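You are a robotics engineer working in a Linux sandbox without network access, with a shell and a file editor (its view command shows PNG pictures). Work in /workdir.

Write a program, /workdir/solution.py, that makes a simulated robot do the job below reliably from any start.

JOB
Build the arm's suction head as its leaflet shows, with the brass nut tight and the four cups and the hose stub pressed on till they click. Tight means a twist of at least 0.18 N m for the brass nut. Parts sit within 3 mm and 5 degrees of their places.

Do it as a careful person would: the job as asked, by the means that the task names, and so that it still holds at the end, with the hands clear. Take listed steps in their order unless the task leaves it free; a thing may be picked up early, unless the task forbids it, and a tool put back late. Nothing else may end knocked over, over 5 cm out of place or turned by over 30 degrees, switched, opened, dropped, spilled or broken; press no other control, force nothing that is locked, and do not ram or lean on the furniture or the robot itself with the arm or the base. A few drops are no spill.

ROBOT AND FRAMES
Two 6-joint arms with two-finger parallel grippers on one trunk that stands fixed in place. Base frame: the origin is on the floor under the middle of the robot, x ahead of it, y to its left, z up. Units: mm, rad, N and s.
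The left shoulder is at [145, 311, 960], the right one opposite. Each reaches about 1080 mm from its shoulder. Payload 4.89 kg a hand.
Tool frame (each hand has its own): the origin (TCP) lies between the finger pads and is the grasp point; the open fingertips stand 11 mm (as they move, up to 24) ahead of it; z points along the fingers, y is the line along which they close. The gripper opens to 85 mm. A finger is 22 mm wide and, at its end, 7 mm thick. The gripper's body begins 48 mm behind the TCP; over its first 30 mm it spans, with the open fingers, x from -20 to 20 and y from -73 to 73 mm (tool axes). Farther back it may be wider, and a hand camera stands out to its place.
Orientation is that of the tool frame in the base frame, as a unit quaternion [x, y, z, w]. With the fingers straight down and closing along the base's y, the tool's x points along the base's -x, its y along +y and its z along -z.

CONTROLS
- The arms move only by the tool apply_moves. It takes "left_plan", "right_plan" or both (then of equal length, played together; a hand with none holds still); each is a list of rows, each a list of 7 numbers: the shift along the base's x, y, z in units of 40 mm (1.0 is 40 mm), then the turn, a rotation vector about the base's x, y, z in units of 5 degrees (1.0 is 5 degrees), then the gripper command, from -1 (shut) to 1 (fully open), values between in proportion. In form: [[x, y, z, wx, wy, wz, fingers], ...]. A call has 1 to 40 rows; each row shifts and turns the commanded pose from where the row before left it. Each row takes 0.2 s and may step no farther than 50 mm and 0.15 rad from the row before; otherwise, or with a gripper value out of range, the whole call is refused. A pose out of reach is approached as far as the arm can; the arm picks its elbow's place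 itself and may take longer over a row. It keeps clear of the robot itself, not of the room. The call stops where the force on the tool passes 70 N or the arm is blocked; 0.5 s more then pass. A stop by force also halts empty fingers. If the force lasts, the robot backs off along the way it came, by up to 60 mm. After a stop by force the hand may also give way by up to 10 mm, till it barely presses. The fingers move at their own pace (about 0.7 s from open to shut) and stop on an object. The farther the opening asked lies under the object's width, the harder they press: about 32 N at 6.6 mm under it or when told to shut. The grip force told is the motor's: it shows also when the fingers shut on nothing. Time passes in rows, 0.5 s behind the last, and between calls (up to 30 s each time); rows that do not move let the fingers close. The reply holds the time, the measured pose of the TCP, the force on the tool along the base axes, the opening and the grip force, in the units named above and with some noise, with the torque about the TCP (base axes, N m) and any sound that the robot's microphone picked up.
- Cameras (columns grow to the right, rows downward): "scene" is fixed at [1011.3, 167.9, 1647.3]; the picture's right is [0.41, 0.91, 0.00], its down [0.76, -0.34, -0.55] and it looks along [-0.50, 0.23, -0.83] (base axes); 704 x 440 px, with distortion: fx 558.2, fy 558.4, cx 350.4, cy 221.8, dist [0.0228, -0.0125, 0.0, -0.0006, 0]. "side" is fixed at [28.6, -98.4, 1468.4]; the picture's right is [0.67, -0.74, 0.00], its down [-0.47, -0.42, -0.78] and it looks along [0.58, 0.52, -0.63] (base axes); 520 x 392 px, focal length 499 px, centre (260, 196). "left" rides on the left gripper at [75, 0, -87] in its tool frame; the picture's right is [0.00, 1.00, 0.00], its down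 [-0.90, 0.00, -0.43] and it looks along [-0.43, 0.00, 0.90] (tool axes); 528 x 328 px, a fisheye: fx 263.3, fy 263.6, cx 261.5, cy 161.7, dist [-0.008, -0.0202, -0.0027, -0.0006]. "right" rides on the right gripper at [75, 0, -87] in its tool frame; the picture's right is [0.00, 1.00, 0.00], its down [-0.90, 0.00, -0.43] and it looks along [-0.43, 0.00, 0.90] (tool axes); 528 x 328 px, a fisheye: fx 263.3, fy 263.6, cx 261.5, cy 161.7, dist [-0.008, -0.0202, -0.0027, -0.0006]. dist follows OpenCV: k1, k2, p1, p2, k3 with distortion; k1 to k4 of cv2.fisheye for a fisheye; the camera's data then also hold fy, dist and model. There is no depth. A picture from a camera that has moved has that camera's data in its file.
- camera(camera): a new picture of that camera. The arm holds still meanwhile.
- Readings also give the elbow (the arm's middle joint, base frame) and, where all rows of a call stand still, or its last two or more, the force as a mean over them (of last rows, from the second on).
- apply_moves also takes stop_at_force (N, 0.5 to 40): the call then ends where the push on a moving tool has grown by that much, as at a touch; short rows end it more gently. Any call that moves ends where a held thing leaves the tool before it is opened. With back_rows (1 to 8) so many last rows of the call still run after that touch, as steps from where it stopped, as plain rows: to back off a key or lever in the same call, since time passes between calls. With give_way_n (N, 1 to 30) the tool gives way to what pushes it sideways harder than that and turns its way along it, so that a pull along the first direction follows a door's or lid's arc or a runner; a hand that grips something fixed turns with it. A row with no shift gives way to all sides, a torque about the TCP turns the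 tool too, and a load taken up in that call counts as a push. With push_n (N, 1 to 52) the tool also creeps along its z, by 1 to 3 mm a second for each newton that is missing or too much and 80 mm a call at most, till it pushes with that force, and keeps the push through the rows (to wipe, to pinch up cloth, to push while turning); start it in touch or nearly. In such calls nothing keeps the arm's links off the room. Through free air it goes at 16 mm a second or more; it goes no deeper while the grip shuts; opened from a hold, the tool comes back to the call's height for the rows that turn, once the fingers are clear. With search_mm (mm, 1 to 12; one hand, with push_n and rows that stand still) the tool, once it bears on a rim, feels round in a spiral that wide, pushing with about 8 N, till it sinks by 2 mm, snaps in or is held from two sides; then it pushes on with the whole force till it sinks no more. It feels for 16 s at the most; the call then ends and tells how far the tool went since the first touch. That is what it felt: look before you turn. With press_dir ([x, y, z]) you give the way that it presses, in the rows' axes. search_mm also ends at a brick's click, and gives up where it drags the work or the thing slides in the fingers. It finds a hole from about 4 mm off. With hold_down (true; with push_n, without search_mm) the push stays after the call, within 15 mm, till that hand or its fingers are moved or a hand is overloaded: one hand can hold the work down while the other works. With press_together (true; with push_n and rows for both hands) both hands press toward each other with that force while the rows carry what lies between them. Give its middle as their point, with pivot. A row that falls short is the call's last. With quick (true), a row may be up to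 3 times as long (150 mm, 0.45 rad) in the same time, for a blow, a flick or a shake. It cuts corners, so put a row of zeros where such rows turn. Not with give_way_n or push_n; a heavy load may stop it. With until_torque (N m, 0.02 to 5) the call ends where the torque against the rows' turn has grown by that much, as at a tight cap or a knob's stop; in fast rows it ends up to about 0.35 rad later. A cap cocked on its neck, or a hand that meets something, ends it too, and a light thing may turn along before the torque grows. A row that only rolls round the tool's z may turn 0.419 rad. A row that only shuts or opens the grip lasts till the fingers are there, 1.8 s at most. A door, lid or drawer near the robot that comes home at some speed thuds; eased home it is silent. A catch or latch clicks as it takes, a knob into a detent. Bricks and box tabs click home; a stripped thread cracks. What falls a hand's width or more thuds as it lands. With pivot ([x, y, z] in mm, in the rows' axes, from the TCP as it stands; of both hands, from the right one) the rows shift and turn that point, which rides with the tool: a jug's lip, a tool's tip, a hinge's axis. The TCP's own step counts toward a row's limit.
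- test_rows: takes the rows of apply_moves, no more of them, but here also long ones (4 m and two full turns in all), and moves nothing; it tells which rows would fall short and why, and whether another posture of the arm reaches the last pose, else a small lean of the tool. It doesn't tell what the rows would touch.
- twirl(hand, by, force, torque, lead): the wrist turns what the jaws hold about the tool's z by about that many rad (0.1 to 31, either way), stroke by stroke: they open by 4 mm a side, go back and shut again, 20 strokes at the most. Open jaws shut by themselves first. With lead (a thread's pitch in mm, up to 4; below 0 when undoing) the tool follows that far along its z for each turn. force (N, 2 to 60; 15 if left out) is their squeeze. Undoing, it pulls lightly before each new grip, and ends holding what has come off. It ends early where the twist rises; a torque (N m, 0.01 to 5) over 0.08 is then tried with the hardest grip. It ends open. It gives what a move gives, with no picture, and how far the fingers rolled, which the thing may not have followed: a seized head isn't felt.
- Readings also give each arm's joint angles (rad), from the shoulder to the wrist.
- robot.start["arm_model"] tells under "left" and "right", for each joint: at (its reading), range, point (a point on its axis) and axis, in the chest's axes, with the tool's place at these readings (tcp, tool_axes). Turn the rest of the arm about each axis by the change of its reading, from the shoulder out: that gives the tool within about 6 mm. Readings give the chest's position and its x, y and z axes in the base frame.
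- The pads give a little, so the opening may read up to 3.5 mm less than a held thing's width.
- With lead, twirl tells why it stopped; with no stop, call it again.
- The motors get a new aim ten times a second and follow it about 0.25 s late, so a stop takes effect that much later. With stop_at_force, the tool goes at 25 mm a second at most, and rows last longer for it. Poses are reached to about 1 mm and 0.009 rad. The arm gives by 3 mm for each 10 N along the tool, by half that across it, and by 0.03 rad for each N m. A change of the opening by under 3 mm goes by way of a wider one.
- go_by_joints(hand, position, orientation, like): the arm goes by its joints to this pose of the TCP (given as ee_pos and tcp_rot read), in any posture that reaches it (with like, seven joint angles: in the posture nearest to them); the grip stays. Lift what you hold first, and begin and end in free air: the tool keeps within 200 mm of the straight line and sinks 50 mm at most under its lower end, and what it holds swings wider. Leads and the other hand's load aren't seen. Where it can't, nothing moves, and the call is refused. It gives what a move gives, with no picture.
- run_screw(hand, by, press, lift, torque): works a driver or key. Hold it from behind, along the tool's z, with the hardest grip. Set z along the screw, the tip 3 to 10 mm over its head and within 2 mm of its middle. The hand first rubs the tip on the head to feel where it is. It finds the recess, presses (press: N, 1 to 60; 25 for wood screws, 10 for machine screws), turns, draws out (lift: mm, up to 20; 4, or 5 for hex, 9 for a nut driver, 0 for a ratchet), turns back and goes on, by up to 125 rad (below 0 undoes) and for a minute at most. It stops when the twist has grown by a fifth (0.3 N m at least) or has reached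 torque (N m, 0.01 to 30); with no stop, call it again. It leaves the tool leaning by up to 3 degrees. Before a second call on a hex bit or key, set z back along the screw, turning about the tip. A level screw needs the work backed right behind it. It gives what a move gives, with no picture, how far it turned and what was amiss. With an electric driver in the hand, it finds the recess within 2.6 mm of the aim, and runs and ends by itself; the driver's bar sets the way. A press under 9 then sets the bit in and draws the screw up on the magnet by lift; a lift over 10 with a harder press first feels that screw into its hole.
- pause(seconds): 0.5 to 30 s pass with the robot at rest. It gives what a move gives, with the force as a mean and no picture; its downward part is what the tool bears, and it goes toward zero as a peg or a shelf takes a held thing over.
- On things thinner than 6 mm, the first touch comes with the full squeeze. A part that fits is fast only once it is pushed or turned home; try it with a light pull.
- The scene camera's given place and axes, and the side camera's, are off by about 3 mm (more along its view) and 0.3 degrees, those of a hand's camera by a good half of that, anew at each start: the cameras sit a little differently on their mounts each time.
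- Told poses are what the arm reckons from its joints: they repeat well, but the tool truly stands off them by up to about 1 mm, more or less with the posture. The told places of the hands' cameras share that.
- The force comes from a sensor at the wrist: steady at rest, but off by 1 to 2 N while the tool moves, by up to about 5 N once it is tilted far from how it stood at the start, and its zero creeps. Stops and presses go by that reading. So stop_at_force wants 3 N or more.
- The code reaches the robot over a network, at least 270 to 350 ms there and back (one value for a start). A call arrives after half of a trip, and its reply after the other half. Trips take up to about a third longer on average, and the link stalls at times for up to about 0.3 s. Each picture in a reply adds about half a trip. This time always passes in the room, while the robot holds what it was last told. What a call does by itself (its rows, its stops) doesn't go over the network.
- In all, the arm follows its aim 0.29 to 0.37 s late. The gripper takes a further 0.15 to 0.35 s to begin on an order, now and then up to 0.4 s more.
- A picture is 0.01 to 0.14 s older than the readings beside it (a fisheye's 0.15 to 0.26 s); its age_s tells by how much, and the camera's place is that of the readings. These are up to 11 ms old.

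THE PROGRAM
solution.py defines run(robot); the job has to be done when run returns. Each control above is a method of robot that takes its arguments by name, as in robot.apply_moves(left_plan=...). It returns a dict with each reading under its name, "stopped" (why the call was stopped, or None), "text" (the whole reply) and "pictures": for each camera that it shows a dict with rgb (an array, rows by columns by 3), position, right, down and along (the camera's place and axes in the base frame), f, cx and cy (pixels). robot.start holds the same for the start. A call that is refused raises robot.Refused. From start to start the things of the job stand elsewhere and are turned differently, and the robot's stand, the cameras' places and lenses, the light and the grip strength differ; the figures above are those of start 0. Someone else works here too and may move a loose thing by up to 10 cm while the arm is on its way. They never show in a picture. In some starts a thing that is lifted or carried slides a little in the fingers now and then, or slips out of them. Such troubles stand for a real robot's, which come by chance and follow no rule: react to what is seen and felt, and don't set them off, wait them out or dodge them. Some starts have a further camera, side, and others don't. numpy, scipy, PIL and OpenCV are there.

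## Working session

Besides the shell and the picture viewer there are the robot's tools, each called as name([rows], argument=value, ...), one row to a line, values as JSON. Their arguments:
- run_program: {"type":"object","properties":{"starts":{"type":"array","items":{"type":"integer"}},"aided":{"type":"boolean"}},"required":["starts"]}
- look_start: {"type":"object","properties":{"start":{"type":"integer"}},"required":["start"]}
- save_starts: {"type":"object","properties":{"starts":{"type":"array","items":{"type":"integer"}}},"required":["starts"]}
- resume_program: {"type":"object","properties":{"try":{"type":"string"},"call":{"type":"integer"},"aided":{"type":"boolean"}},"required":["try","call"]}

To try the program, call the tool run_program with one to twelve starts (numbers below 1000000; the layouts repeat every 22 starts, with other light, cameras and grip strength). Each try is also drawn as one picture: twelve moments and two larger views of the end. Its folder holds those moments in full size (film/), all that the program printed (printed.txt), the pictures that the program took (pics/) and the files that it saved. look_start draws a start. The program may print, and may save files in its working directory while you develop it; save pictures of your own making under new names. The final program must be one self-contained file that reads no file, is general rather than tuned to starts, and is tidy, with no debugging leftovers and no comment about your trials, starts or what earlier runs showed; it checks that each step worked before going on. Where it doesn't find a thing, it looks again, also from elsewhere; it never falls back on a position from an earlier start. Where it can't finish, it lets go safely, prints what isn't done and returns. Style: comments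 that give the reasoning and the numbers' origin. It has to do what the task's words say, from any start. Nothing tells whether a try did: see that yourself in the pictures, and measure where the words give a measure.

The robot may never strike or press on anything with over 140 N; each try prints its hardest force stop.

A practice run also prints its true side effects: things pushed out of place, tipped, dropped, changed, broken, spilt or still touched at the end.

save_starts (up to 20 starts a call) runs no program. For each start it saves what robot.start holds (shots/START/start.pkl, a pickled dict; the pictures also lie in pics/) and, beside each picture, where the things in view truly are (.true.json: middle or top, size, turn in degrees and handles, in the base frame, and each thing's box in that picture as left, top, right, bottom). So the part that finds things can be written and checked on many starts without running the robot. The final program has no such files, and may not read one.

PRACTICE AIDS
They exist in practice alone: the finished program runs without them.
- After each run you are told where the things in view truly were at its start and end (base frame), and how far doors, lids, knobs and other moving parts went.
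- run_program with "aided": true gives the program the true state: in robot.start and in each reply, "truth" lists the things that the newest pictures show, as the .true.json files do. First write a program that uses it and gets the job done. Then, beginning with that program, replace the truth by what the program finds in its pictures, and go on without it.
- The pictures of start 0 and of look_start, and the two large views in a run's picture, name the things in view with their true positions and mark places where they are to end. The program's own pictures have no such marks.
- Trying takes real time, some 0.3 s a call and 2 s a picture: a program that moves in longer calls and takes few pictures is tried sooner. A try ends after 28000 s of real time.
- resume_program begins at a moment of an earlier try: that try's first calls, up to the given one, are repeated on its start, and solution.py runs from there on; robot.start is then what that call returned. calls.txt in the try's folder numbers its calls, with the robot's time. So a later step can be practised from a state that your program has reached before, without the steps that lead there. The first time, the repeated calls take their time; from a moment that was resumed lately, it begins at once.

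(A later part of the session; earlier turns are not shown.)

run_program(starts=[22,24,26,30,33,37], aided=true)

```text
start 22: the program ran to its end; ended at 1162 s after 470 calls; force stops 0; side effects: none; picture: runs/031_start22/film.png
truly, at the start (base frame, mm): head body middle [522.0, 460.0, 787.0], turned 92.0 degrees; impeller middle [703.0, 461.0, 754.0], turned 33.0 degrees; pleated filter middle [791.0, 464.0, 752.0], turned -141.0 degrees; seal ring middle [413.0, 452.0, 744.0], turned 1.0 degrees; filter cover middle [685.0, 586.0, 754.0], turned 51.0 degrees; nozzle cross middle [316.0, 596.0, 750.0], turned -95.0 degrees; light ring middle [629.0, 352.0, 745.0], turned 165.0 degrees; brass nut middle [787.0, 375.0, 747.0], turned 80.0 degrees; suction cup middle [495.0, 351.0, 754.0], turned 9.0 degrees; suction cup middle [324.0, 381.0, 754.0], turned -80.0 degrees; suction cup middle [758.0, 593.0, 754.0], turned -58.0 degrees; suction cup middle [576.0, 577.0, 754.0], turned -73.0 degrees; hose stub middle [796.0, 663.0, 764.0], turned -29.0 degrees; suction head leaflet middle [541.0, 841.0, 873.0], turned 0.0 degrees
truly, at the end (base frame, mm): head body middle [521.0, 460.0, 787.0], turned 91.0 degrees; impeller middle [521.0, 447.0, 764.0], turned 33.0 degrees; pleated filter middle [522.0, 447.0, 790.0], turned 96.0 degrees; seal ring middle [522.0, 447.0, 774.0], turned 12.0 degrees; filter cover middle [521.0, 447.0, 792.0], turned 125.0 degrees; nozzle cross middle [521.0, 447.0, 816.0], turned -88.0 degrees; light ring middle [572.0, 562.0, 755.0], turned 10.0 degrees; brass nut middle [787.0, 375.0, 747.0], turned 80.0 degrees; suction cup middle [495.0, 351.0, 754.0], turned 9.0 degrees; suction cup middle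 [324.0, 381.0, 754.0], turned -80.0 degrees; suction cup middle [758.0, 593.0, 754.0], turned -58.0 degrees; suction cup middle [563.0, 598.0, 750.0], turned -146.0 degrees; hose stub middle [520.0, 505.0, 774.0], turned 144.0 degrees
  drop ose stub [(49, 96)]
  again: the hose stub is not in the fingers.
  drop impeller [(18, 0)]
  again: the impeller is not in the fingers.
  drop d filter [(17, 0)]
  again: the pleated filter is not in the fingers.
  drop er cover [(20, 0)]
  again: the filter cover is not in the fingers.
  drop ght ring [(137, 157)]
  again: the light ring is not in the fingers.
  again: the light ring could not be found.
  again: the light ring could not be found.
  again: the light ring could not be found.
  again: the light ring could not be found.
Giving up: the light ring could not be found. Not done: light ring, brass nut, suction cup, suction cup, sucti

start 24: the program ran to its end; ended at 542 s after 292 calls; force stops 0; side effects: none; picture: runs/031_start24/film.png
truly, at the start (base frame, mm): head body middle [793.0, -41.0, 787.0], turned 53.0 degrees; impeller middle [700.0, 63.0, 754.0], turned 48.0 degrees; pleated filter middle [929.0, -77.0, 752.0], turned 8.0 degrees; seal ring middle [441.0, -70.0, 744.0], turned 123.0 degrees; filter cover middle [709.0, 169.0, 754.0], turned 131.0 degrees; nozzle cross middle [555.0, 149.0, 750.0], turned 51.0 degrees; light ring middle [625.0, -209.0, 745.0], turned 89.0 degrees; brass nut middle [673.0, -65.0, 747.0], turned 111.0 degrees; suction cup middle [740.0, -197.0, 754.0], turned -27.0 degrees; suction cup middle [621.0, -26.0, 754.0], turned -152.0 degrees; suction cup middle [618.0, 213.0, 754.0], turned -165.0 degrees; suction cup middle [874.0, -211.0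, 754.0], turned 74.0 degrees; hose stub middle [765.0, 140.0, 764.0], turned 128.0 degrees; suction head leaflet middle [928.0, 196.0, 873.0], turned -46.0 degrees
truly, at the end (base frame, mm): head body middle [793.0, -40.0, 787.0], turned 52.0 degrees; impeller middle [785.0, -51.0, 764.0], turned -18.0 degrees; pleated filter middle [785.0, -51.0, 790.0], turned 152.0 degrees; seal ring middle [785.0, -51.0, 774.0], turned -116.0 degrees; filter cover middle [785.0, -51.0, 792.0], turned 62.0 degrees; nozzle cross middle [785.0, -51.0, 816.0], turned 54.0 degrees; light ring middle [632.0, -152.0, 745.0], turned 157.0 degrees; brass nut middle [673.0, -65.0, 747.0], turned 111.0 degrees; suction cup middle [740.0, -197.0, 754.0], turned -27.0 degrees; suction cup middle [621.0, -26.0, 754.0], turned -152.0 degrees; suction cup middle [618.0, 213.0, 754.0], turned -165.0 degrees; suction cup middle [874.0, -211.0, 754.0], turned 74.0 degrees; hose stub middle [820.0, -5.0, 774.0], turned 13.0 degrees
  drop ose stub [(5, 0)]
  again: the hose stub is not in the fingers.
  drop impeller [(26, 0)]
  again: the impeller is not in the fingers.
  drop eal ring [(85, 180)]
  again: the seal ring is not in the fingers.
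  drop d filter [(8, 0)]
  again: the pleated filter is not in the fingers.
  drop er cover [(41, 90)]
  again: the filter cover is not in the fingers.
  drop ght ring [(11, 0)]
  again: the light ring is not in the fingers.
  again: the right arm was stopped in row 12 (right hand): the held thing left the tool; the commanded pose is
  again: the light ring is no longer where it was seen.
  again: the light ring is no longer where it was seen.
  again: the light ring is no longer where it was seen.
Giving up: the light ring is no longer where it was seen. Not done: light ring, brass nut, suction cup, suctio

start 26: the program ran to its end; ended at 592 s after 282 calls; force stops 0; side effects: none; picture: runs/031_start26/film.png
truly, at the start (base frame, mm): head body middle [705.0, -122.0, 787.0], turned -28.0 degrees; impeller middle [537.0, -139.0, 754.0], turned 116.0 degrees; pleated filter middle [869.0, -190.0, 752.0], turned 25.0 degrees; seal ring middle [478.0, -23.0, 744.0], turned -50.0 degrees; filter cover middle [681.0, 34.0, 754.0], turned -14.0 degrees; nozzle cross middle [541.0, 116.0, 750.0], turned -46.0 degrees; light ring middle [798.0, 17.0, 745.0], turned 63.0 degrees; brass nut middle [708.0, -320.0, 747.0], turned -100.0 degrees; suction cup middle [765.0, -267.0, 754.0], turned 109.0 degrees; suction cup middle [957.0, -132.0, 754.0], turned -139.0 degrees; suction cup middle [586.0, -24.0, 754.0], turned -129.0 degrees; suction cup middle [640.0, 147.0, 754.0], turned 136.0 degrees; hose stub middle [668.0, -271.0, 764.0], turned 1.0 degrees; suction head leaflet middle [889.0, 160.0, 873.0], turned -45.0 degrees; yellow heat sink middle [820.0, -328.0, 748.0], turned -45.0 degrees
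truly, at the end (base frame, mm): head body middle [692.0, -129.0, 787.0], turned -19.0 degrees; impeller middle [678.0, -125.0, 764.0], turned -110.0 degrees; pleated filter middle [678.0, -125.0, 790.0], turned -65.0 degrees; seal ring middle [679.0, -125.0, 774.0], turned -44.0 degrees; filter cover middle [503.0, -63.0, 754.0], turned 133.0 degrees; nozzle cross middle [541.0, 116.0, 750.0], turned -46.0 degrees; light ring middle [798.0, 17.0, 745.0], turned 63.0 degrees; brass nut middle [708.0, -320.0, 747.0], turned -100.0 degrees; suction cup middle [765.0, -267.0, 754.0], turned 109.0 degrees; suction cup middle [957.0, -132.0, 754.0], turned -139.0 degrees; suction cup middle [586.0, -24.0, 754.0], turned -129.0 degrees; suction cup middle [640.0, 147.0, 754.0], turned 136.0 degrees; hose stub middle [734.0, -144.0, 774.0], turned 15.0 degrees
  drop ose stub [(77, 96)]
  again: the hose stub is not in the fingers.
  drop impeller [(48, 0)]
  again: the impeller is not in the fingers.
  drop d filter [(19, 0)]
  again: the pleated filter is not in the fingers.
  drop er cover [(117, 180)]
  again: the filter cover is not in the fingers.
  again: the filter cover sticks 24 mm above its seat.
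  again: the filter cover sticks 24 mm above its seat.
  again: the filter cover sticks 24 mm above its seat.
  again: the filter cover sticks 24 mm above its seat.
Giving up: the filter cover sticks 23 mm above its seat. Not done: filter cover, nozzle cross, light ring, bra

start 30: the program ran to its end; ended at 1129 s after 576 calls; force stops 0; side effects: none; picture: runs/031_start30/film.png
truly, at the start (base frame, mm): head body middle [631.0, -285.0, 787.0], turned -87.0 degrees; impeller middle [731.0, -418.0, 754.0], turned -52.0 degrees; pleated filter middle [657.0, -39.0, 752.0], turned -87.0 degrees; seal ring middle [450.0, -63.0, 744.0], turned -145.0 degrees; filter cover middle [550.0, -5.0, 754.0], turned 117.0 degrees; nozzle cross middle [637.0, 85.0, 750.0], turned -43.0 degrees; light ring middle [854.0, -110.0, 745.0], turned 148.0 degrees; brass nut middle [786.0, -134.0, 747.0], turned 36.0 degrees; suction cup middle [721.0, -85.0, 754.0], turned -112.0 degrees; suction cup middle [593.0, -119.0, 754.0], turned -139.0 degrees; suction cup middle [644.0, -125.0, 754.0], turned 119.0 degrees; suction cup middle [469.0, -250.0, 754.0], turned 93.0 degrees; hose stub middle [955.0, -198.0, 764.0], turned 109.0 degrees; suction head leaflet middle [840.0, 136.0, 873.0], turned -48.0 degrees
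truly, at the end (base frame, mm): head body middle [630.0, -288.0, 787.0], turned -94.0 degrees; impeller middle [631.0, -275.0, 764.0], turned -113.0 degrees; pleated filter middle [631.0, -275.0, 790.0], turned -100.0 degrees; seal ring middle [631.0, -274.0, 774.0], turned -38.0 degrees; filter cover middle [631.0, -275.0, 792.0], turned 132.0 degrees; nozzle cross middle [631.0, -275.0, 816.0], turned -94.0 degrees; light ring middle [630.0, -275.0, 819.0], turned 177.0 degrees; brass nut middle [631.0, -274.0, 833.0], turned 13.0 degrees; suction cup middle [674.0, -278.0, 828.0], turned 19.0 degrees; suction cup middle [588.0, -271.0, 828.0], turned -169.0 degrees; suction cup middle [628.0, -318.0, 828.0], turned 25.0 degrees; suction cup middle [634.0, -232.0, 828.0], turned -24.0 degrees; hose stub middle [627.0, -332.0, 774.0], turned 27.0 degrees
  drop ose stub [(63, 96)]
  again: the hose stub is not in the fingers.
  again: the right arm was stopped in row 10 (right hand): the held thing left the tool; the commanded pose is
  drop impeller [(7, 0)]
  again: the impeller is not in the fingers.
  drop eal ring [(29, 0)]
  again: the seal ring is not in the fingers.
  again: the right arm was stopped in row 8 (right hand): the held thing left the tool; the commanded pose is 
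  again: the seal ring is no longer where it was seen.
  drop d filter [(37, 0)]
  again: the pleated filter is not in the fingers.
  drop er cover [(41, 0)]
  again: the filter cover is not in the fingers.
  drop ght ring [(93, 180)]
  again: the light ring is not in the fingers.
  drop rass nut [(75, 180)]
  again: the brass nut is not in the fingers.
  again: the brass nut slides past the thread, so it is upside down.
  drop tion cup [(225, 0), (92, 0), (142, 0), (21, 88)]
  again: the suction cup is not in the fingers.
  drop tion cup [(30, 88)]
  again: the suction cup is not in the fingers.
The suction head is built.

start 33: the program ran to its end; ended at 1212 s after 581 calls; force stops 0; side effects: none; picture: runs/031_start33/film.png
truly, at the start (base frame, mm): head body middle [713.0, -310.0, 787.0], turned -112.0 degrees; impeller middle [818.0, -187.0, 754.0], turned -149.0 degrees; pleated filter middle [931.0, -44.0, 752.0], turned 141.0 degrees; seal ring middle [459.0, 51.0, 744.0], turned -23.0 degrees; filter cover middle [771.0, -23.0, 754.0], turned 1.0 degrees; nozzle cross middle [635.0, 129.0, 750.0], turned -45.0 degrees; light ring middle [765.0, 138.0, 745.0], turned 136.0 degrees; brass nut middle [617.0, -195.0, 747.0], turned -59.0 degrees; suction cup middle [557.0, 45.0, 754.0], turned 98.0 degrees; suction cup middle [869.0, -130.0, 754.0], turned 42.0 degrees; suction cup middle [687.0, 14.0, 754.0], turned -87.0 degrees; suction cup middle [929.0, -118.0, 754.0], turned -134.0 degrees; hose stub middle [838.0, 77.0, 764.0], turned 60.0 degrees; yellow heat sink middle [856.0, -293.0, 748.0], turned -45.0 degrees; blue driver module middle [897.0, -334.0, 751.0], turned -45.0 degrees
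truly, at the end (base frame, mm): head body middle [714.0, -313.0, 787.0], turned -116.0 degrees; impeller middle [720.0, -301.0, 764.0], turned 121.0 degrees; pleated filter middle [720.0, -301.0, 790.0], turned -118.0 degrees; seal ring middle [720.0, -301.0, 774.0], turned -16.0 degrees; filter cover middle [720.0, -301.0, 792.0], turned 75.0 degrees; nozzle cross middle [720.0, -301.0, 816.0], turned -143.0 degrees; light ring middle [720.0, -301.0, 819.0], turned -173.0 degrees; brass nut middle [720.0, -301.0, 833.0], turned -60.0 degrees; suction cup middle [557.0, 45.0, 754.0], turned 98.0 degrees; suction cup middle [869.0, -130.0, 754.0], turned 42.0 degrees; suction cup middle [687.0, 14.0, 754.0], turned -87.0 degrees; suction cup middle [929.0, -118.0, 754.0], turned -134.0 degrees; hose stub middle [694.0, -353.0, 774.0], turned -176.0 degrees
  drop ose stub [(48, 96)]
  again: the hose stub is not in the fingers.
  drop impeller [(2, 0)]
  again: the impeller is not in the fingers.
  drop d filter [(25, 0)]
  again: the pleated filter is not in the fingers.
  drop er cover [(18, 0)]
  again: the filter cover is not in the fingers.
  drop le cross [(4, 0)]
  again: the nozzle cross is not in the fingers.
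  drop ght ring [(23, 0)]
  again: the light ring is not in the fingers.
  drop rass nut [(68, 180)]
  again: the brass nut is not in the fingers.
  again: the brass nut is not in the fingers.
  again: the brass nut does not get tight.
  again: the brass nut does not get tight.
  again: the brass nut does not get tight.
Giving up: the brass nut does not get tight. Not done: brass nut, suction cup, suction cup, suction cup, sucti

start 37: the program ran to its end; ended at 1006 s after 409 calls; force stops 0; side effects: head filter on the floor; picture: runs/031_start37/film.png
truly, at the start (base frame, mm): head body middle [865.0, -38.0, 787.0], turned -44.0 degrees; impeller middle [1019.0, -63.0, 754.0], turned -152.0 degrees; pleated filter middle [854.0, -248.0, 752.0], turned 164.0 degrees; seal ring middle [584.0, 122.0, 744.0], turned -23.0 degrees; filter cover middle [637.0, -3.0, 754.0], turned 3.0 degrees; nozzle cross middle [783.0, 172.0, 750.0], turned 172.0 degrees; light ring middle [992.0, 41.0, 745.0], turned -46.0 degrees; brass nut middle [763.0, 12.0, 747.0], turned 162.0 degrees; suction cup middle [861.0, 73.0, 754.0], turned -12.0 degrees; suction cup middle [722.0, -107.0, 754.0], turned 13.0 degrees; suction cup middle [622.0, 231.0, 754.0], turned -1.0 degrees; suction cup middle [812.0, 48.0, 754.0], turned -61.0 degrees; hose stub middle [847.0, -137.0, 764.0], turned 76.0 degrees; suction head leaflet middle [1021.0, 239.0, 873.0], turned -46.0 degrees
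truly, at the end (base frame, mm): head body middle [692.0, 76.0, 787.0], turned -8.0 degrees; impeller middle [679.0, 78.0, 764.0], turned -34.0 degrees; pleated filter middle [174.0, 776.0, 12.0], turned 127.0 degrees; seal ring middle [680.0, 79.0, 776.0], turned -17.0 degrees; filter cover middle [637.0, -3.0, 754.0], turned 3.0 degrees; nozzle cross middle [783.0, 172.0, 750.0], turned 172.0 degrees; light ring middle [992.0, 41.0, 745.0], turned -46.0 degrees; brass nut middle [763.0, 12.0, 747.0], turned 162.0 degrees; suction cup middle [861.0, 73.0, 754.0], turned -12.0 degrees; suction cup middle [722.0, -107.0, 754.0], turned 13.0 degrees; suction cup middle [622.0, 231.0, 754.0], turned -1.0 degrees; suction cup middle [812.0, 48.0, 754.0], turned -61.0 degrees; hose stub middle [736.0, 70.0, 774.0], turned 46.0 degrees
  drop ose stub [(96, 96)]
  again: the hose stub is not in the fingers.
  again: the left arm falls short.
  drop impeller [(64, 124)]
  again: the impeller is not in the fingers.
  again: the impeller is no longer where it was seen.
  again: there is no free spot for the impeller.
Trying another spot: there is no free spot for the impeller.
Trying another spot: there is no free spot for the impeller.
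Trying another spot: there is no free spot for the impeller.
  drop d filter []
  again: the pleated filter is not in the fingers.
  again: the pleated filter could not be found.
  again: the pleated filter could not be found.
  again: the pleated filter could not be found.
  again: the pleated filter could not be found.
Giving up: the pleated filter could not be found. Not done: pleated filter, filter cover, nozzle cross, light
```

```bash
cd /workdir; cat > dev/lg.sh <<'E'
# usage: lg.sh run 'from pattern' [n lines] [skip]
awk -v p="$2" '$0~p{c=1} c' runs/$1/log.txt | grep -v "snapshot\|n=2  p=" | sed -E "s/ T=-?[0-9.]+//; s/stopped in row ([0-9]+) \((left|right) hand\):/stop\1/; s/the force on the tool changed by as much as was asked/force/; s/'stop_at_force'/saf/; s/np.float64//; s/([0-9]\.[0-9]{2})[0-9]+/\1/g; s/ +/ /g; s/ tilt 0.0//; s/ yaw -?0.0//" | cut -c1-150 | tail -n +${4:-1} | head -${3:-60}
E
sh dev/lg.sh 031_start24 "DROPPED light" 75
```

```text
 DROPPED light ring [ 562. -194. 791.] lean 27.15
#247 shot 87 scene 
 TRUTH [([556.0, -202.0, 745.0], 0)]
 PRINT Trying again: the light ring is not in the fingers.
#249 t=471 r n=5 p=[567.9, -183.6, 881.4] y=-122 F=[1.1, -0.3, -0.9] w=57.6 
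#250 t=473 r n=3 p=[567.9, -183.6, 881.4] y=-122 F=[1.1, -0.3, -0.7] w=57.6 
 plan light ring right 0.0 room 15.0 distance 553.19
#251 t=475 r n=6 p=[564.5, -191.1, 882.2] y=-125 F=[0.4, 0.1, 0.1] w=65.7 
#252 shot 88 right 
 seen light ring 0 0.86 [ 555.54 -201.75 740. ] share 0.79/144
 seen light ring 180 0.85 [ 555.58 -201.69 750.6 ] yaw 180.0 tilt 180.0 share 0.79/145
 seen light ring 90 0.68 [ 556.97 -207.34 765. ] yaw -1.1 tilt 90.0 share 0.34/163
 seen light ring 90 0.68 [ 567.89 -207.55 765. ] yaw -1.2 tilt 90.0 share 0.34/163
 lamps 0.42
#253 t=478 r n=5 p=[555.8, -201.3, 780.9] y=-125 F=[0.4, 0.0, 0.0] w=65.7 
#254 shot 89 right 
 close [ 556. -201.3 740. ] yaw -3.9 share 0.84/164
#255 t=481 r n=3 {saf: 5} p=[556.5, -200.9, 762.7] y=-125 F=[0.2, -0.1, -0.2] w=65.7 
#257 shot 90 right 
 gripped [ 555.87 -201.35 740. ] yaw -3.9 share 0.71/165
 room 3.63
#258 t=487 r n=16 p=[700.8, -105.1, 881.0] y=-145 F=[-1.0, -0.6, 0.5] w=0.0 stop12 the held thing left the tool
 PRINT Trying again: the right arm was stop12 the held thing left the tool; the commanded pose is now the measured one.
#260 t=491 r n=3 p=[700.6, -107.1, 879.9] y=-145 F=[0.5, 0.1, -0.3] w=58.0 
#261 t=492 r n=3 p=[700.6, -107.1, 879.9] y=-145 F=[0.6, 0.2, 0.0] w=58.0 
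#262 shot 91 right 
 head [784.45 -51.16 740. ] yaw 53.7 share 0.83/155
 placed [784.72 -50.82 814.46] yaw 53.7 tilt 0.2 share 0.29/143 [0.27 0.34 0.46] higher [784.7 -51.02 815.77] yaw 53.7 tilt 0.2 share 0.31/143
#263 t=495 r n=7 p=[813.7, -41.4, 929.6] y=-162 F=[0.2, -0.7, -0.4] w=58.0 
#264 shot 92 right 
 head [784.36 -50.85 740. ] yaw 53.8 share 0.84/173
 placed [784.66 -50.92 814.04] yaw 53.8 tilt 0.1 share 0.55/121 [ 0.3 -0.07 0.04] higher [784.59 -50.98 815.48] yaw 53.8 tilt 0.1 share 0.48/121
#265 t=498 r n=5 p=[785.5, -50.5, 878.6] y=-165 F=[0.5, 0.2, 0.0] w=58.0 
#266 t=500 r n=3 p=[785.2, -50.4, 855.6] y=-165 F=[1.0, 0.3, 1.2] w=58.0 
#267 shot 93 right 
 close [785.37 -50.69 814.04] yaw 13.3 share 0.25/101
 PRINT Trying again: the light ring is no longer where it was seen.
#268 t=502 r n=4 p=[784.9, -50.5, 879.1] y=-165 F=[-0.2, 0.7, -0.6] w=58.0 
#269 shot 94 right 
 head [784.57 -50.81 740. ] yaw 53.7 share 0.78/163
 placed [785.2 -50.86 814.24] yaw 53.7 tilt 0.3 share 0.36/141 [ 0.64 -0.05 0.24] higher [784.9 -51.01 815.49] yaw 53.6 tilt 0.2 share 0.34/140
#270 t=504 r n=5 p=[813.0, -41.8, 929.4] y=-163 F=[0.7, 0.6, 0.3] w=58.0 
#271 shot 95 right 
 head [784.18 -50.88 740. ] yaw 53.7 share 0.83/173
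 placed [784.32 -51. 814.04] yaw 53.7 tilt 0.1 share 0.41/121 [ 0.15 -0.13 0.04] higher [784.25 -51.21 815.51] yaw 53.7 tilt 0.2 share 0.43/121
#272 t=509 r n=17 p=[765.9, -27.6, 929.4] y=-48 F=[1.6, 0.5, 0.1] w=58.0 
#273 shot 96 right 
 head [784.54 -50.74 740. ] yaw 53.4 share 0.76/174
 placed [784.3 -50.55 814.03] yaw 53.4 tilt 0.1 share 0.47/121 [-0.24 0.19 0.03] higher [784.4 -50.64 815.44] yaw 53.4 tilt 0.1 share 0.45/121
#274 t=513 r n=9 p=[784.6, -50.7, 879.8] y=-82 F=[0.9, -0.5, 0.5] w=58.0 
#275 t=514 r n=3 p=[784.5, -50.1, 855.4] y=-82 F=[0.6, -0.2, 0.1] w=58.0 
#276 shot 97 right 
 close [785.55 -48.67 814.03] yaw 4.8 share 0.30/142
 PRINT Trying again: the light ring is no longer where it was seen.
#277 t=517 r n=4 p=[784.5, -50.0, 879.4] y=-82 F=[0.6, 0.3, -0.2] w=58.0 
#278 shot 98 right 
 head [784.49 -50.89 740. ] yaw 53.7 share 0.81/161
 placed [784.41 -50.38 814.18] yaw 53.7 tilt 0.3 share 0.36/141 [-0.08 0.51 0.18] higher [784.39 -50.69 815.49] yaw 53.7 tilt 0.2 share 0.32/141
#279 t=521 r n=14 p=[813.6, -41.2, 929.6] y=-162 F=[-0.2, -0.3, -0.1] w=58.0 
#280 shot 99 right 
 head [784.33 -50.69 740. ] yaw 53.7 share 0.83/173
 placed [784.73 -50.55 814.09] yaw 53.7 tilt 0.2 share 0.50/121 [0.39 0.15 0.09] higher [784.62 -50.65 815.56] yaw 53.7 tilt 0.2 share 0.47/121
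#281 t=524 r n=5 p=[785.1, -50.1, 879.1] y=-165 F=[0.9, -0.3, 0.3] w=58.0 
#282 t=525 r n=3 p=[785.5, -50.1, 855.6] y=-165 F=[0.5, 0.2, -0.8] w=58.0 
#283 shot 100 right 
 close [785.75 -51.01 814.09] yaw 14.0 share 0.30/96
 PRINT Trying again: the light ring is no longer where it was seen.
#284 t=528 r n=4 p=[785.1, -50.0, 878.5] y=-165 F=[-0.2, 1.2, -0.8] w=58.0 
#285 shot 101 right 
 head [784.44 -50.94 740. ] yaw 53.7 share 0.78/160
 placed [784.98 -50.84 814.25] yaw 53.7 tilt 0.2 share 0.34/140 [0.54 0.1 0.25] higher [784.76 -51.07 815.6 ] yaw 53.7 tilt 0.1 share 0.31/140
#286 t=530 r n=5 p=[813.2, -41.7, 929.9] y=-163 F=[0.1, 0.3, 0.6] w=58.0 
#287 shot 102 right 
 head [784.57 -50.92 740. ] yaw 53.9 share 0.76/173
 placed [784.86 -50.86 814.06] yaw 53.9 tilt 0.1 share 0.48/121 [0.28 0.06 0.06] higher [784.75 -50.96 815.51] yaw 53.9 tilt 0.1 share 0.47/121
```

```bash
cd /workdir; sh dev/lg.sh 031_start33 "DROPPED brass" 64; echo; sh dev/lg.sh 031_start26 "DROPPED filter cover" 24
```

```text
 DROPPED brass nut [ 581. -198. 866.] lean 53.36
#303 shot 107 scene 
 TRUTH [([513.0, -205.0, 747.0], 180)]
 PRINT Trying again: the brass nut is not in the fingers.
#305 t=578 r n=17 p=[591.4, -176.2, 884.1] y=-116 F=[0.5, 1.2, 0.4] w=36.0 
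#306 t=582 r n=17 p=[591.0, -176.6, 884.0] y=-116 F=[1.0, 1.8, 0.1] w=36.0 
 plan brass nut right 0.0 room 15.0 distance 570.48
#307 t=586 r n=12 p=[583.5, -192.5, 878.7] y=-130 F=[-0.2, -0.2, 0.9] w=44.0 
#308 shot 108 right 
 seen brass nut 0 0.98 [ 512.78 -205.64 740. ] share 0.80/76
 seen brass nut 180 0.98 [ 512.76 -205.57 754. ] yaw 180.0 tilt 180.0 share 0.80/76
 seen brass nut 90 0.91 [ 516.6 -206.01 754. ] yaw 147.9 tilt 90.0 share 0.47/113
 seen brass nut 90 0.91 [ 504.74 -198.48 754. ] yaw 147.8 tilt 90.0 share 0.44/113
 plan brass nut right 0.0 room 5.87 distance 500.78
#309 t=589 r n=4 p=[512.9, -206.1, 879.0] y=-135 F=[0.1, -0.3, 1.4] w=44.0 
#310 shot 109 right 
 seen brass nut 0 0.98 [ 513.1 -205.39 740. ] share 0.86/92
 seen brass nut 180 0.98 [ 513.1 -205.39 754. ] yaw -180.0 tilt 180.0 share 0.85/92
 seen brass nut 90 0.96 [ 501.86 -206.36 754. ] tilt 90.0 share 0.46/112
 seen brass nut 90 0.96 [ 515.87 -206.44 754. ] tilt 90.0 share 0.47/113
#311 t=592 r n=5 p=[512.8, -205.7, 788.3] y=-135 F=[0.1, -0.5, 0.6] w=44.0 
#312 shot 110 right 
 close [ 513.24 -204.81 740. ] share 0.80/92
#313 t=594 r n=3 {saf: 5} p=[511.9, -204.9, 770.2] y=-135 F=[-0.2, 0.0, 0.6] w=44.0 
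#315 shot 111 right 
 gripped [ 512.68 -204.33 740. ] share 0.59/91
 room 7.54
#316 t=600 r n=14 p=[716.6, -299.3, 885.1] y=-141 F=[-0.5, -0.2, 0.0] w=28.7 
#317 shot 112 right ['brass nut [717.0, -299.0, 862.0] -165.0 t180']
 held [ 717.08 -298.84 854.58] yaw -5.4 tilt 0.4 share 0.70/91 [-0.12 0.06 0. ]
 head [ 716.84 -298.92 740. ] yaw -110.7 share 0.80/199
#318 t=602 r n=4 {saf: 8} p=[716.6, -299.2, 872.8] y=-141 F=[-0.8, -0.6, 0.1] w=28.7 
#319 shot 113 right ['brass nut [717.0, -299.0, 849.0] -165.0 t180']
 held [ 717.19 -298.79 842.19] yaw -5.3 tilt 0.4 share 0.63/91 [ 0.01 -0.09 0. ]
 head [ 716.84 -298.8 740. ] yaw -110.8 share 0.81/171
 shift [-0.42 -0.06 -0. ] turn 0.0 tilt 0.38
#320 t=604 r n=1 p=[716.0, -299.5, 872.8] y=-141 F=[-0.7, -0.2, 0.0] w=28.7 
#321 t=606 r n=3 {saf: 6.0} p=[715.6, -299.6, 864.3] y=-141 F=[-0.9, -0.4, 2.3] w=28.7 stop3 force
 gap 7.7
#322 t=609 r n=9 {'push_n': 8, 'until_torque': 0.08} p=[716.7, -299.6, 855.9] y=10 F=[-0.6, 0.1, 6.3] w=28.7 
 left 6.97
#324 t=615 r n=16 p=[716.2, -299.6, 863.9] y=-11 F=[-0.2, -1.0, 0.8] w=37.6 
#327 t=621 r n=4 p=[716.3, -299.7, 879.3] y=-12 F=[-0.2, -0.2, 0.1] w=36.0 
 PRINT Trying again: the brass nut is not in the fingers.
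#328 t=622 r n=3 p=[716.3, -299.7, 879.2] y=-12 F=[-0.5, 0.0, 0.5] w=36.0 
#329 shot 114 right 
 head [ 716.48 -299.72 740. ] yaw -111.5 share 0.88/177
 placed [ 716.6 -299.71 825.97] yaw -111.5 tilt 0.3 share 0.78/90 [ 0.12 0.01 -0.03] higher [ 717.07 -299.82 827.07] yaw -111.5 tilt 0.5 share 0.76/90
#330 t=626 r n=14 p=[716.2, -299.6, 879.3] y=-105 F=[-0.1, -0.6, 0.2] w=36.0 
#331 t=628 r n=3 p=[716.2, -299.8, 874.0] y=-105 F=[0.1, -0.2, 1.1] w=36.0 
#332 shot 115 right 
 close [ 716.52 -299.73 825.97] yaw -111.5 share 0.79/91
#333 t=630 r n=3 {saf: 5} p=[716.0, -300.1, 855.2] y=-105 F=[0.0, 0.0, 1.0] w=36.0 
#335 shot 116 right 
 gripped [ 716.23 -299.4 825.97] yaw -111.5 share 0.64/91
#336 t=634 r n=1 p=[716.0, -300.0, 855.5] y=-105 F=[0.7, -0.3, 1.3] w=28.7 
#337 t=635 r n=1 {saf: 6.0} p=[716.0, -300.1, 855.5] y=-105 F=[1.2, -0.4, 1.2] w=28.7 stop1 force
 gap -0.03
#338 t=641 r n=11 {'push_n': 8, 'until_torque': 0.08} p=[716.6, -299.8, 855.1] y=10 F=[-0.7, -0.5, 9.2] w=28.7 
 left -0.89
#340 t=648 r n=16 p=[717.0, -300.1, 855.7] y=-12 F=[0.2, -0.5, 0.9] w=36.7 
#342 t=656 r n=15 {'push_n': 8, 'until_torque': 0.08} p=[716.7, -299.9, 855.2] y=10 F=[-0.8, -0.3, 6.8] w=28.7 
 left -2.06
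#344 t=663 r n=16 p=[716.6, -299.8, 855.9] y=-11 F=[-0.4, -0.2, 0.2] w=37.6 

 DROPPED filter cover [648. 42. 794.] lean 30.25
#152 shot 54 scene 
 TRUTH [([596.0, -63.0, 754.0], 180)]
 PRINT Trying again: the filter cover is not in the fingers.
#154 t=295 r n=5 p=[648.0, 56.0, 881.7] y=-92 F=[0.4, -0.7, 0.9] w=64.5 
#155 t=296 r n=3 p=[647.9, 56.0, 881.7] y=-92 F=[0.5, -0.8, 1.0] w=64.5 
 plan filter cover right 0.0 room 15.0 distance 751.78
#156 t=298 r n=6 p=[647.7, 49.3, 881.6] y=-96 F=[0.7, 0.1, 0.5] w=72.5 
#157 shot 55 right 
 seen filter cover 90 0.78 [544.32 93.15 768. ] yaw -132.6 tilt 90.0 share 0.44/196
 seen filter cover 90 0.78 [556.91 111.86 768. ] yaw -122.3 tilt 90.0 share 0.38/144
 seen filter cover 0 0.55 [538.93 95.1 740. ] share 0.29/113
 seen filter cover 180 0.54 [537.03 104.16 768. ] yaw 180.0 tilt 180.0 share 0.21/170
 seen filter cover 90 0.71 [776.85 85.08 768. ] yaw 48.4 tilt 90.0 share 0.21/176
 seen filter cover 90 0.71 [795.73 104.14 768. ] yaw 28.8 tilt 90.0 share 0.25/119
 seen filter cover 90 0.63 [581.12 149.27 768. ] yaw 27.3 tilt 90.0 share 0.46/93
 seen filter cover 90 0.63 [556.15 136.47 768. ] yaw 27.1 tilt 90.0 share 0.55/108
 seen filter cover 0 0.45 [557.07 155.1 740. ] share 0.31/115
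 seen filter cover 90 0.6 [683.83 178.66 768. ] yaw 33.7 tilt 90.0 share 0.30/187
 seen filter cover 90 0.6 [699.97 192.39 768. ] yaw -149.3 tilt 90.0 share 0.27/154
 seen filter cover 180 0.44 [559.81 161.42 768. ] yaw -180.0 tilt 180.0 share 0.26/147
 seen filter cover 0 0.41 [758.27 134.94 740. ] share 0.21/116
 seen filter cover 180 0.41 [758.3 135.38 768. ] yaw -180.0 tilt 180.0 share 0.18/171
 seen filter cover 0 0.33 [729.53 188.28 740. ] share 0.33/116
```

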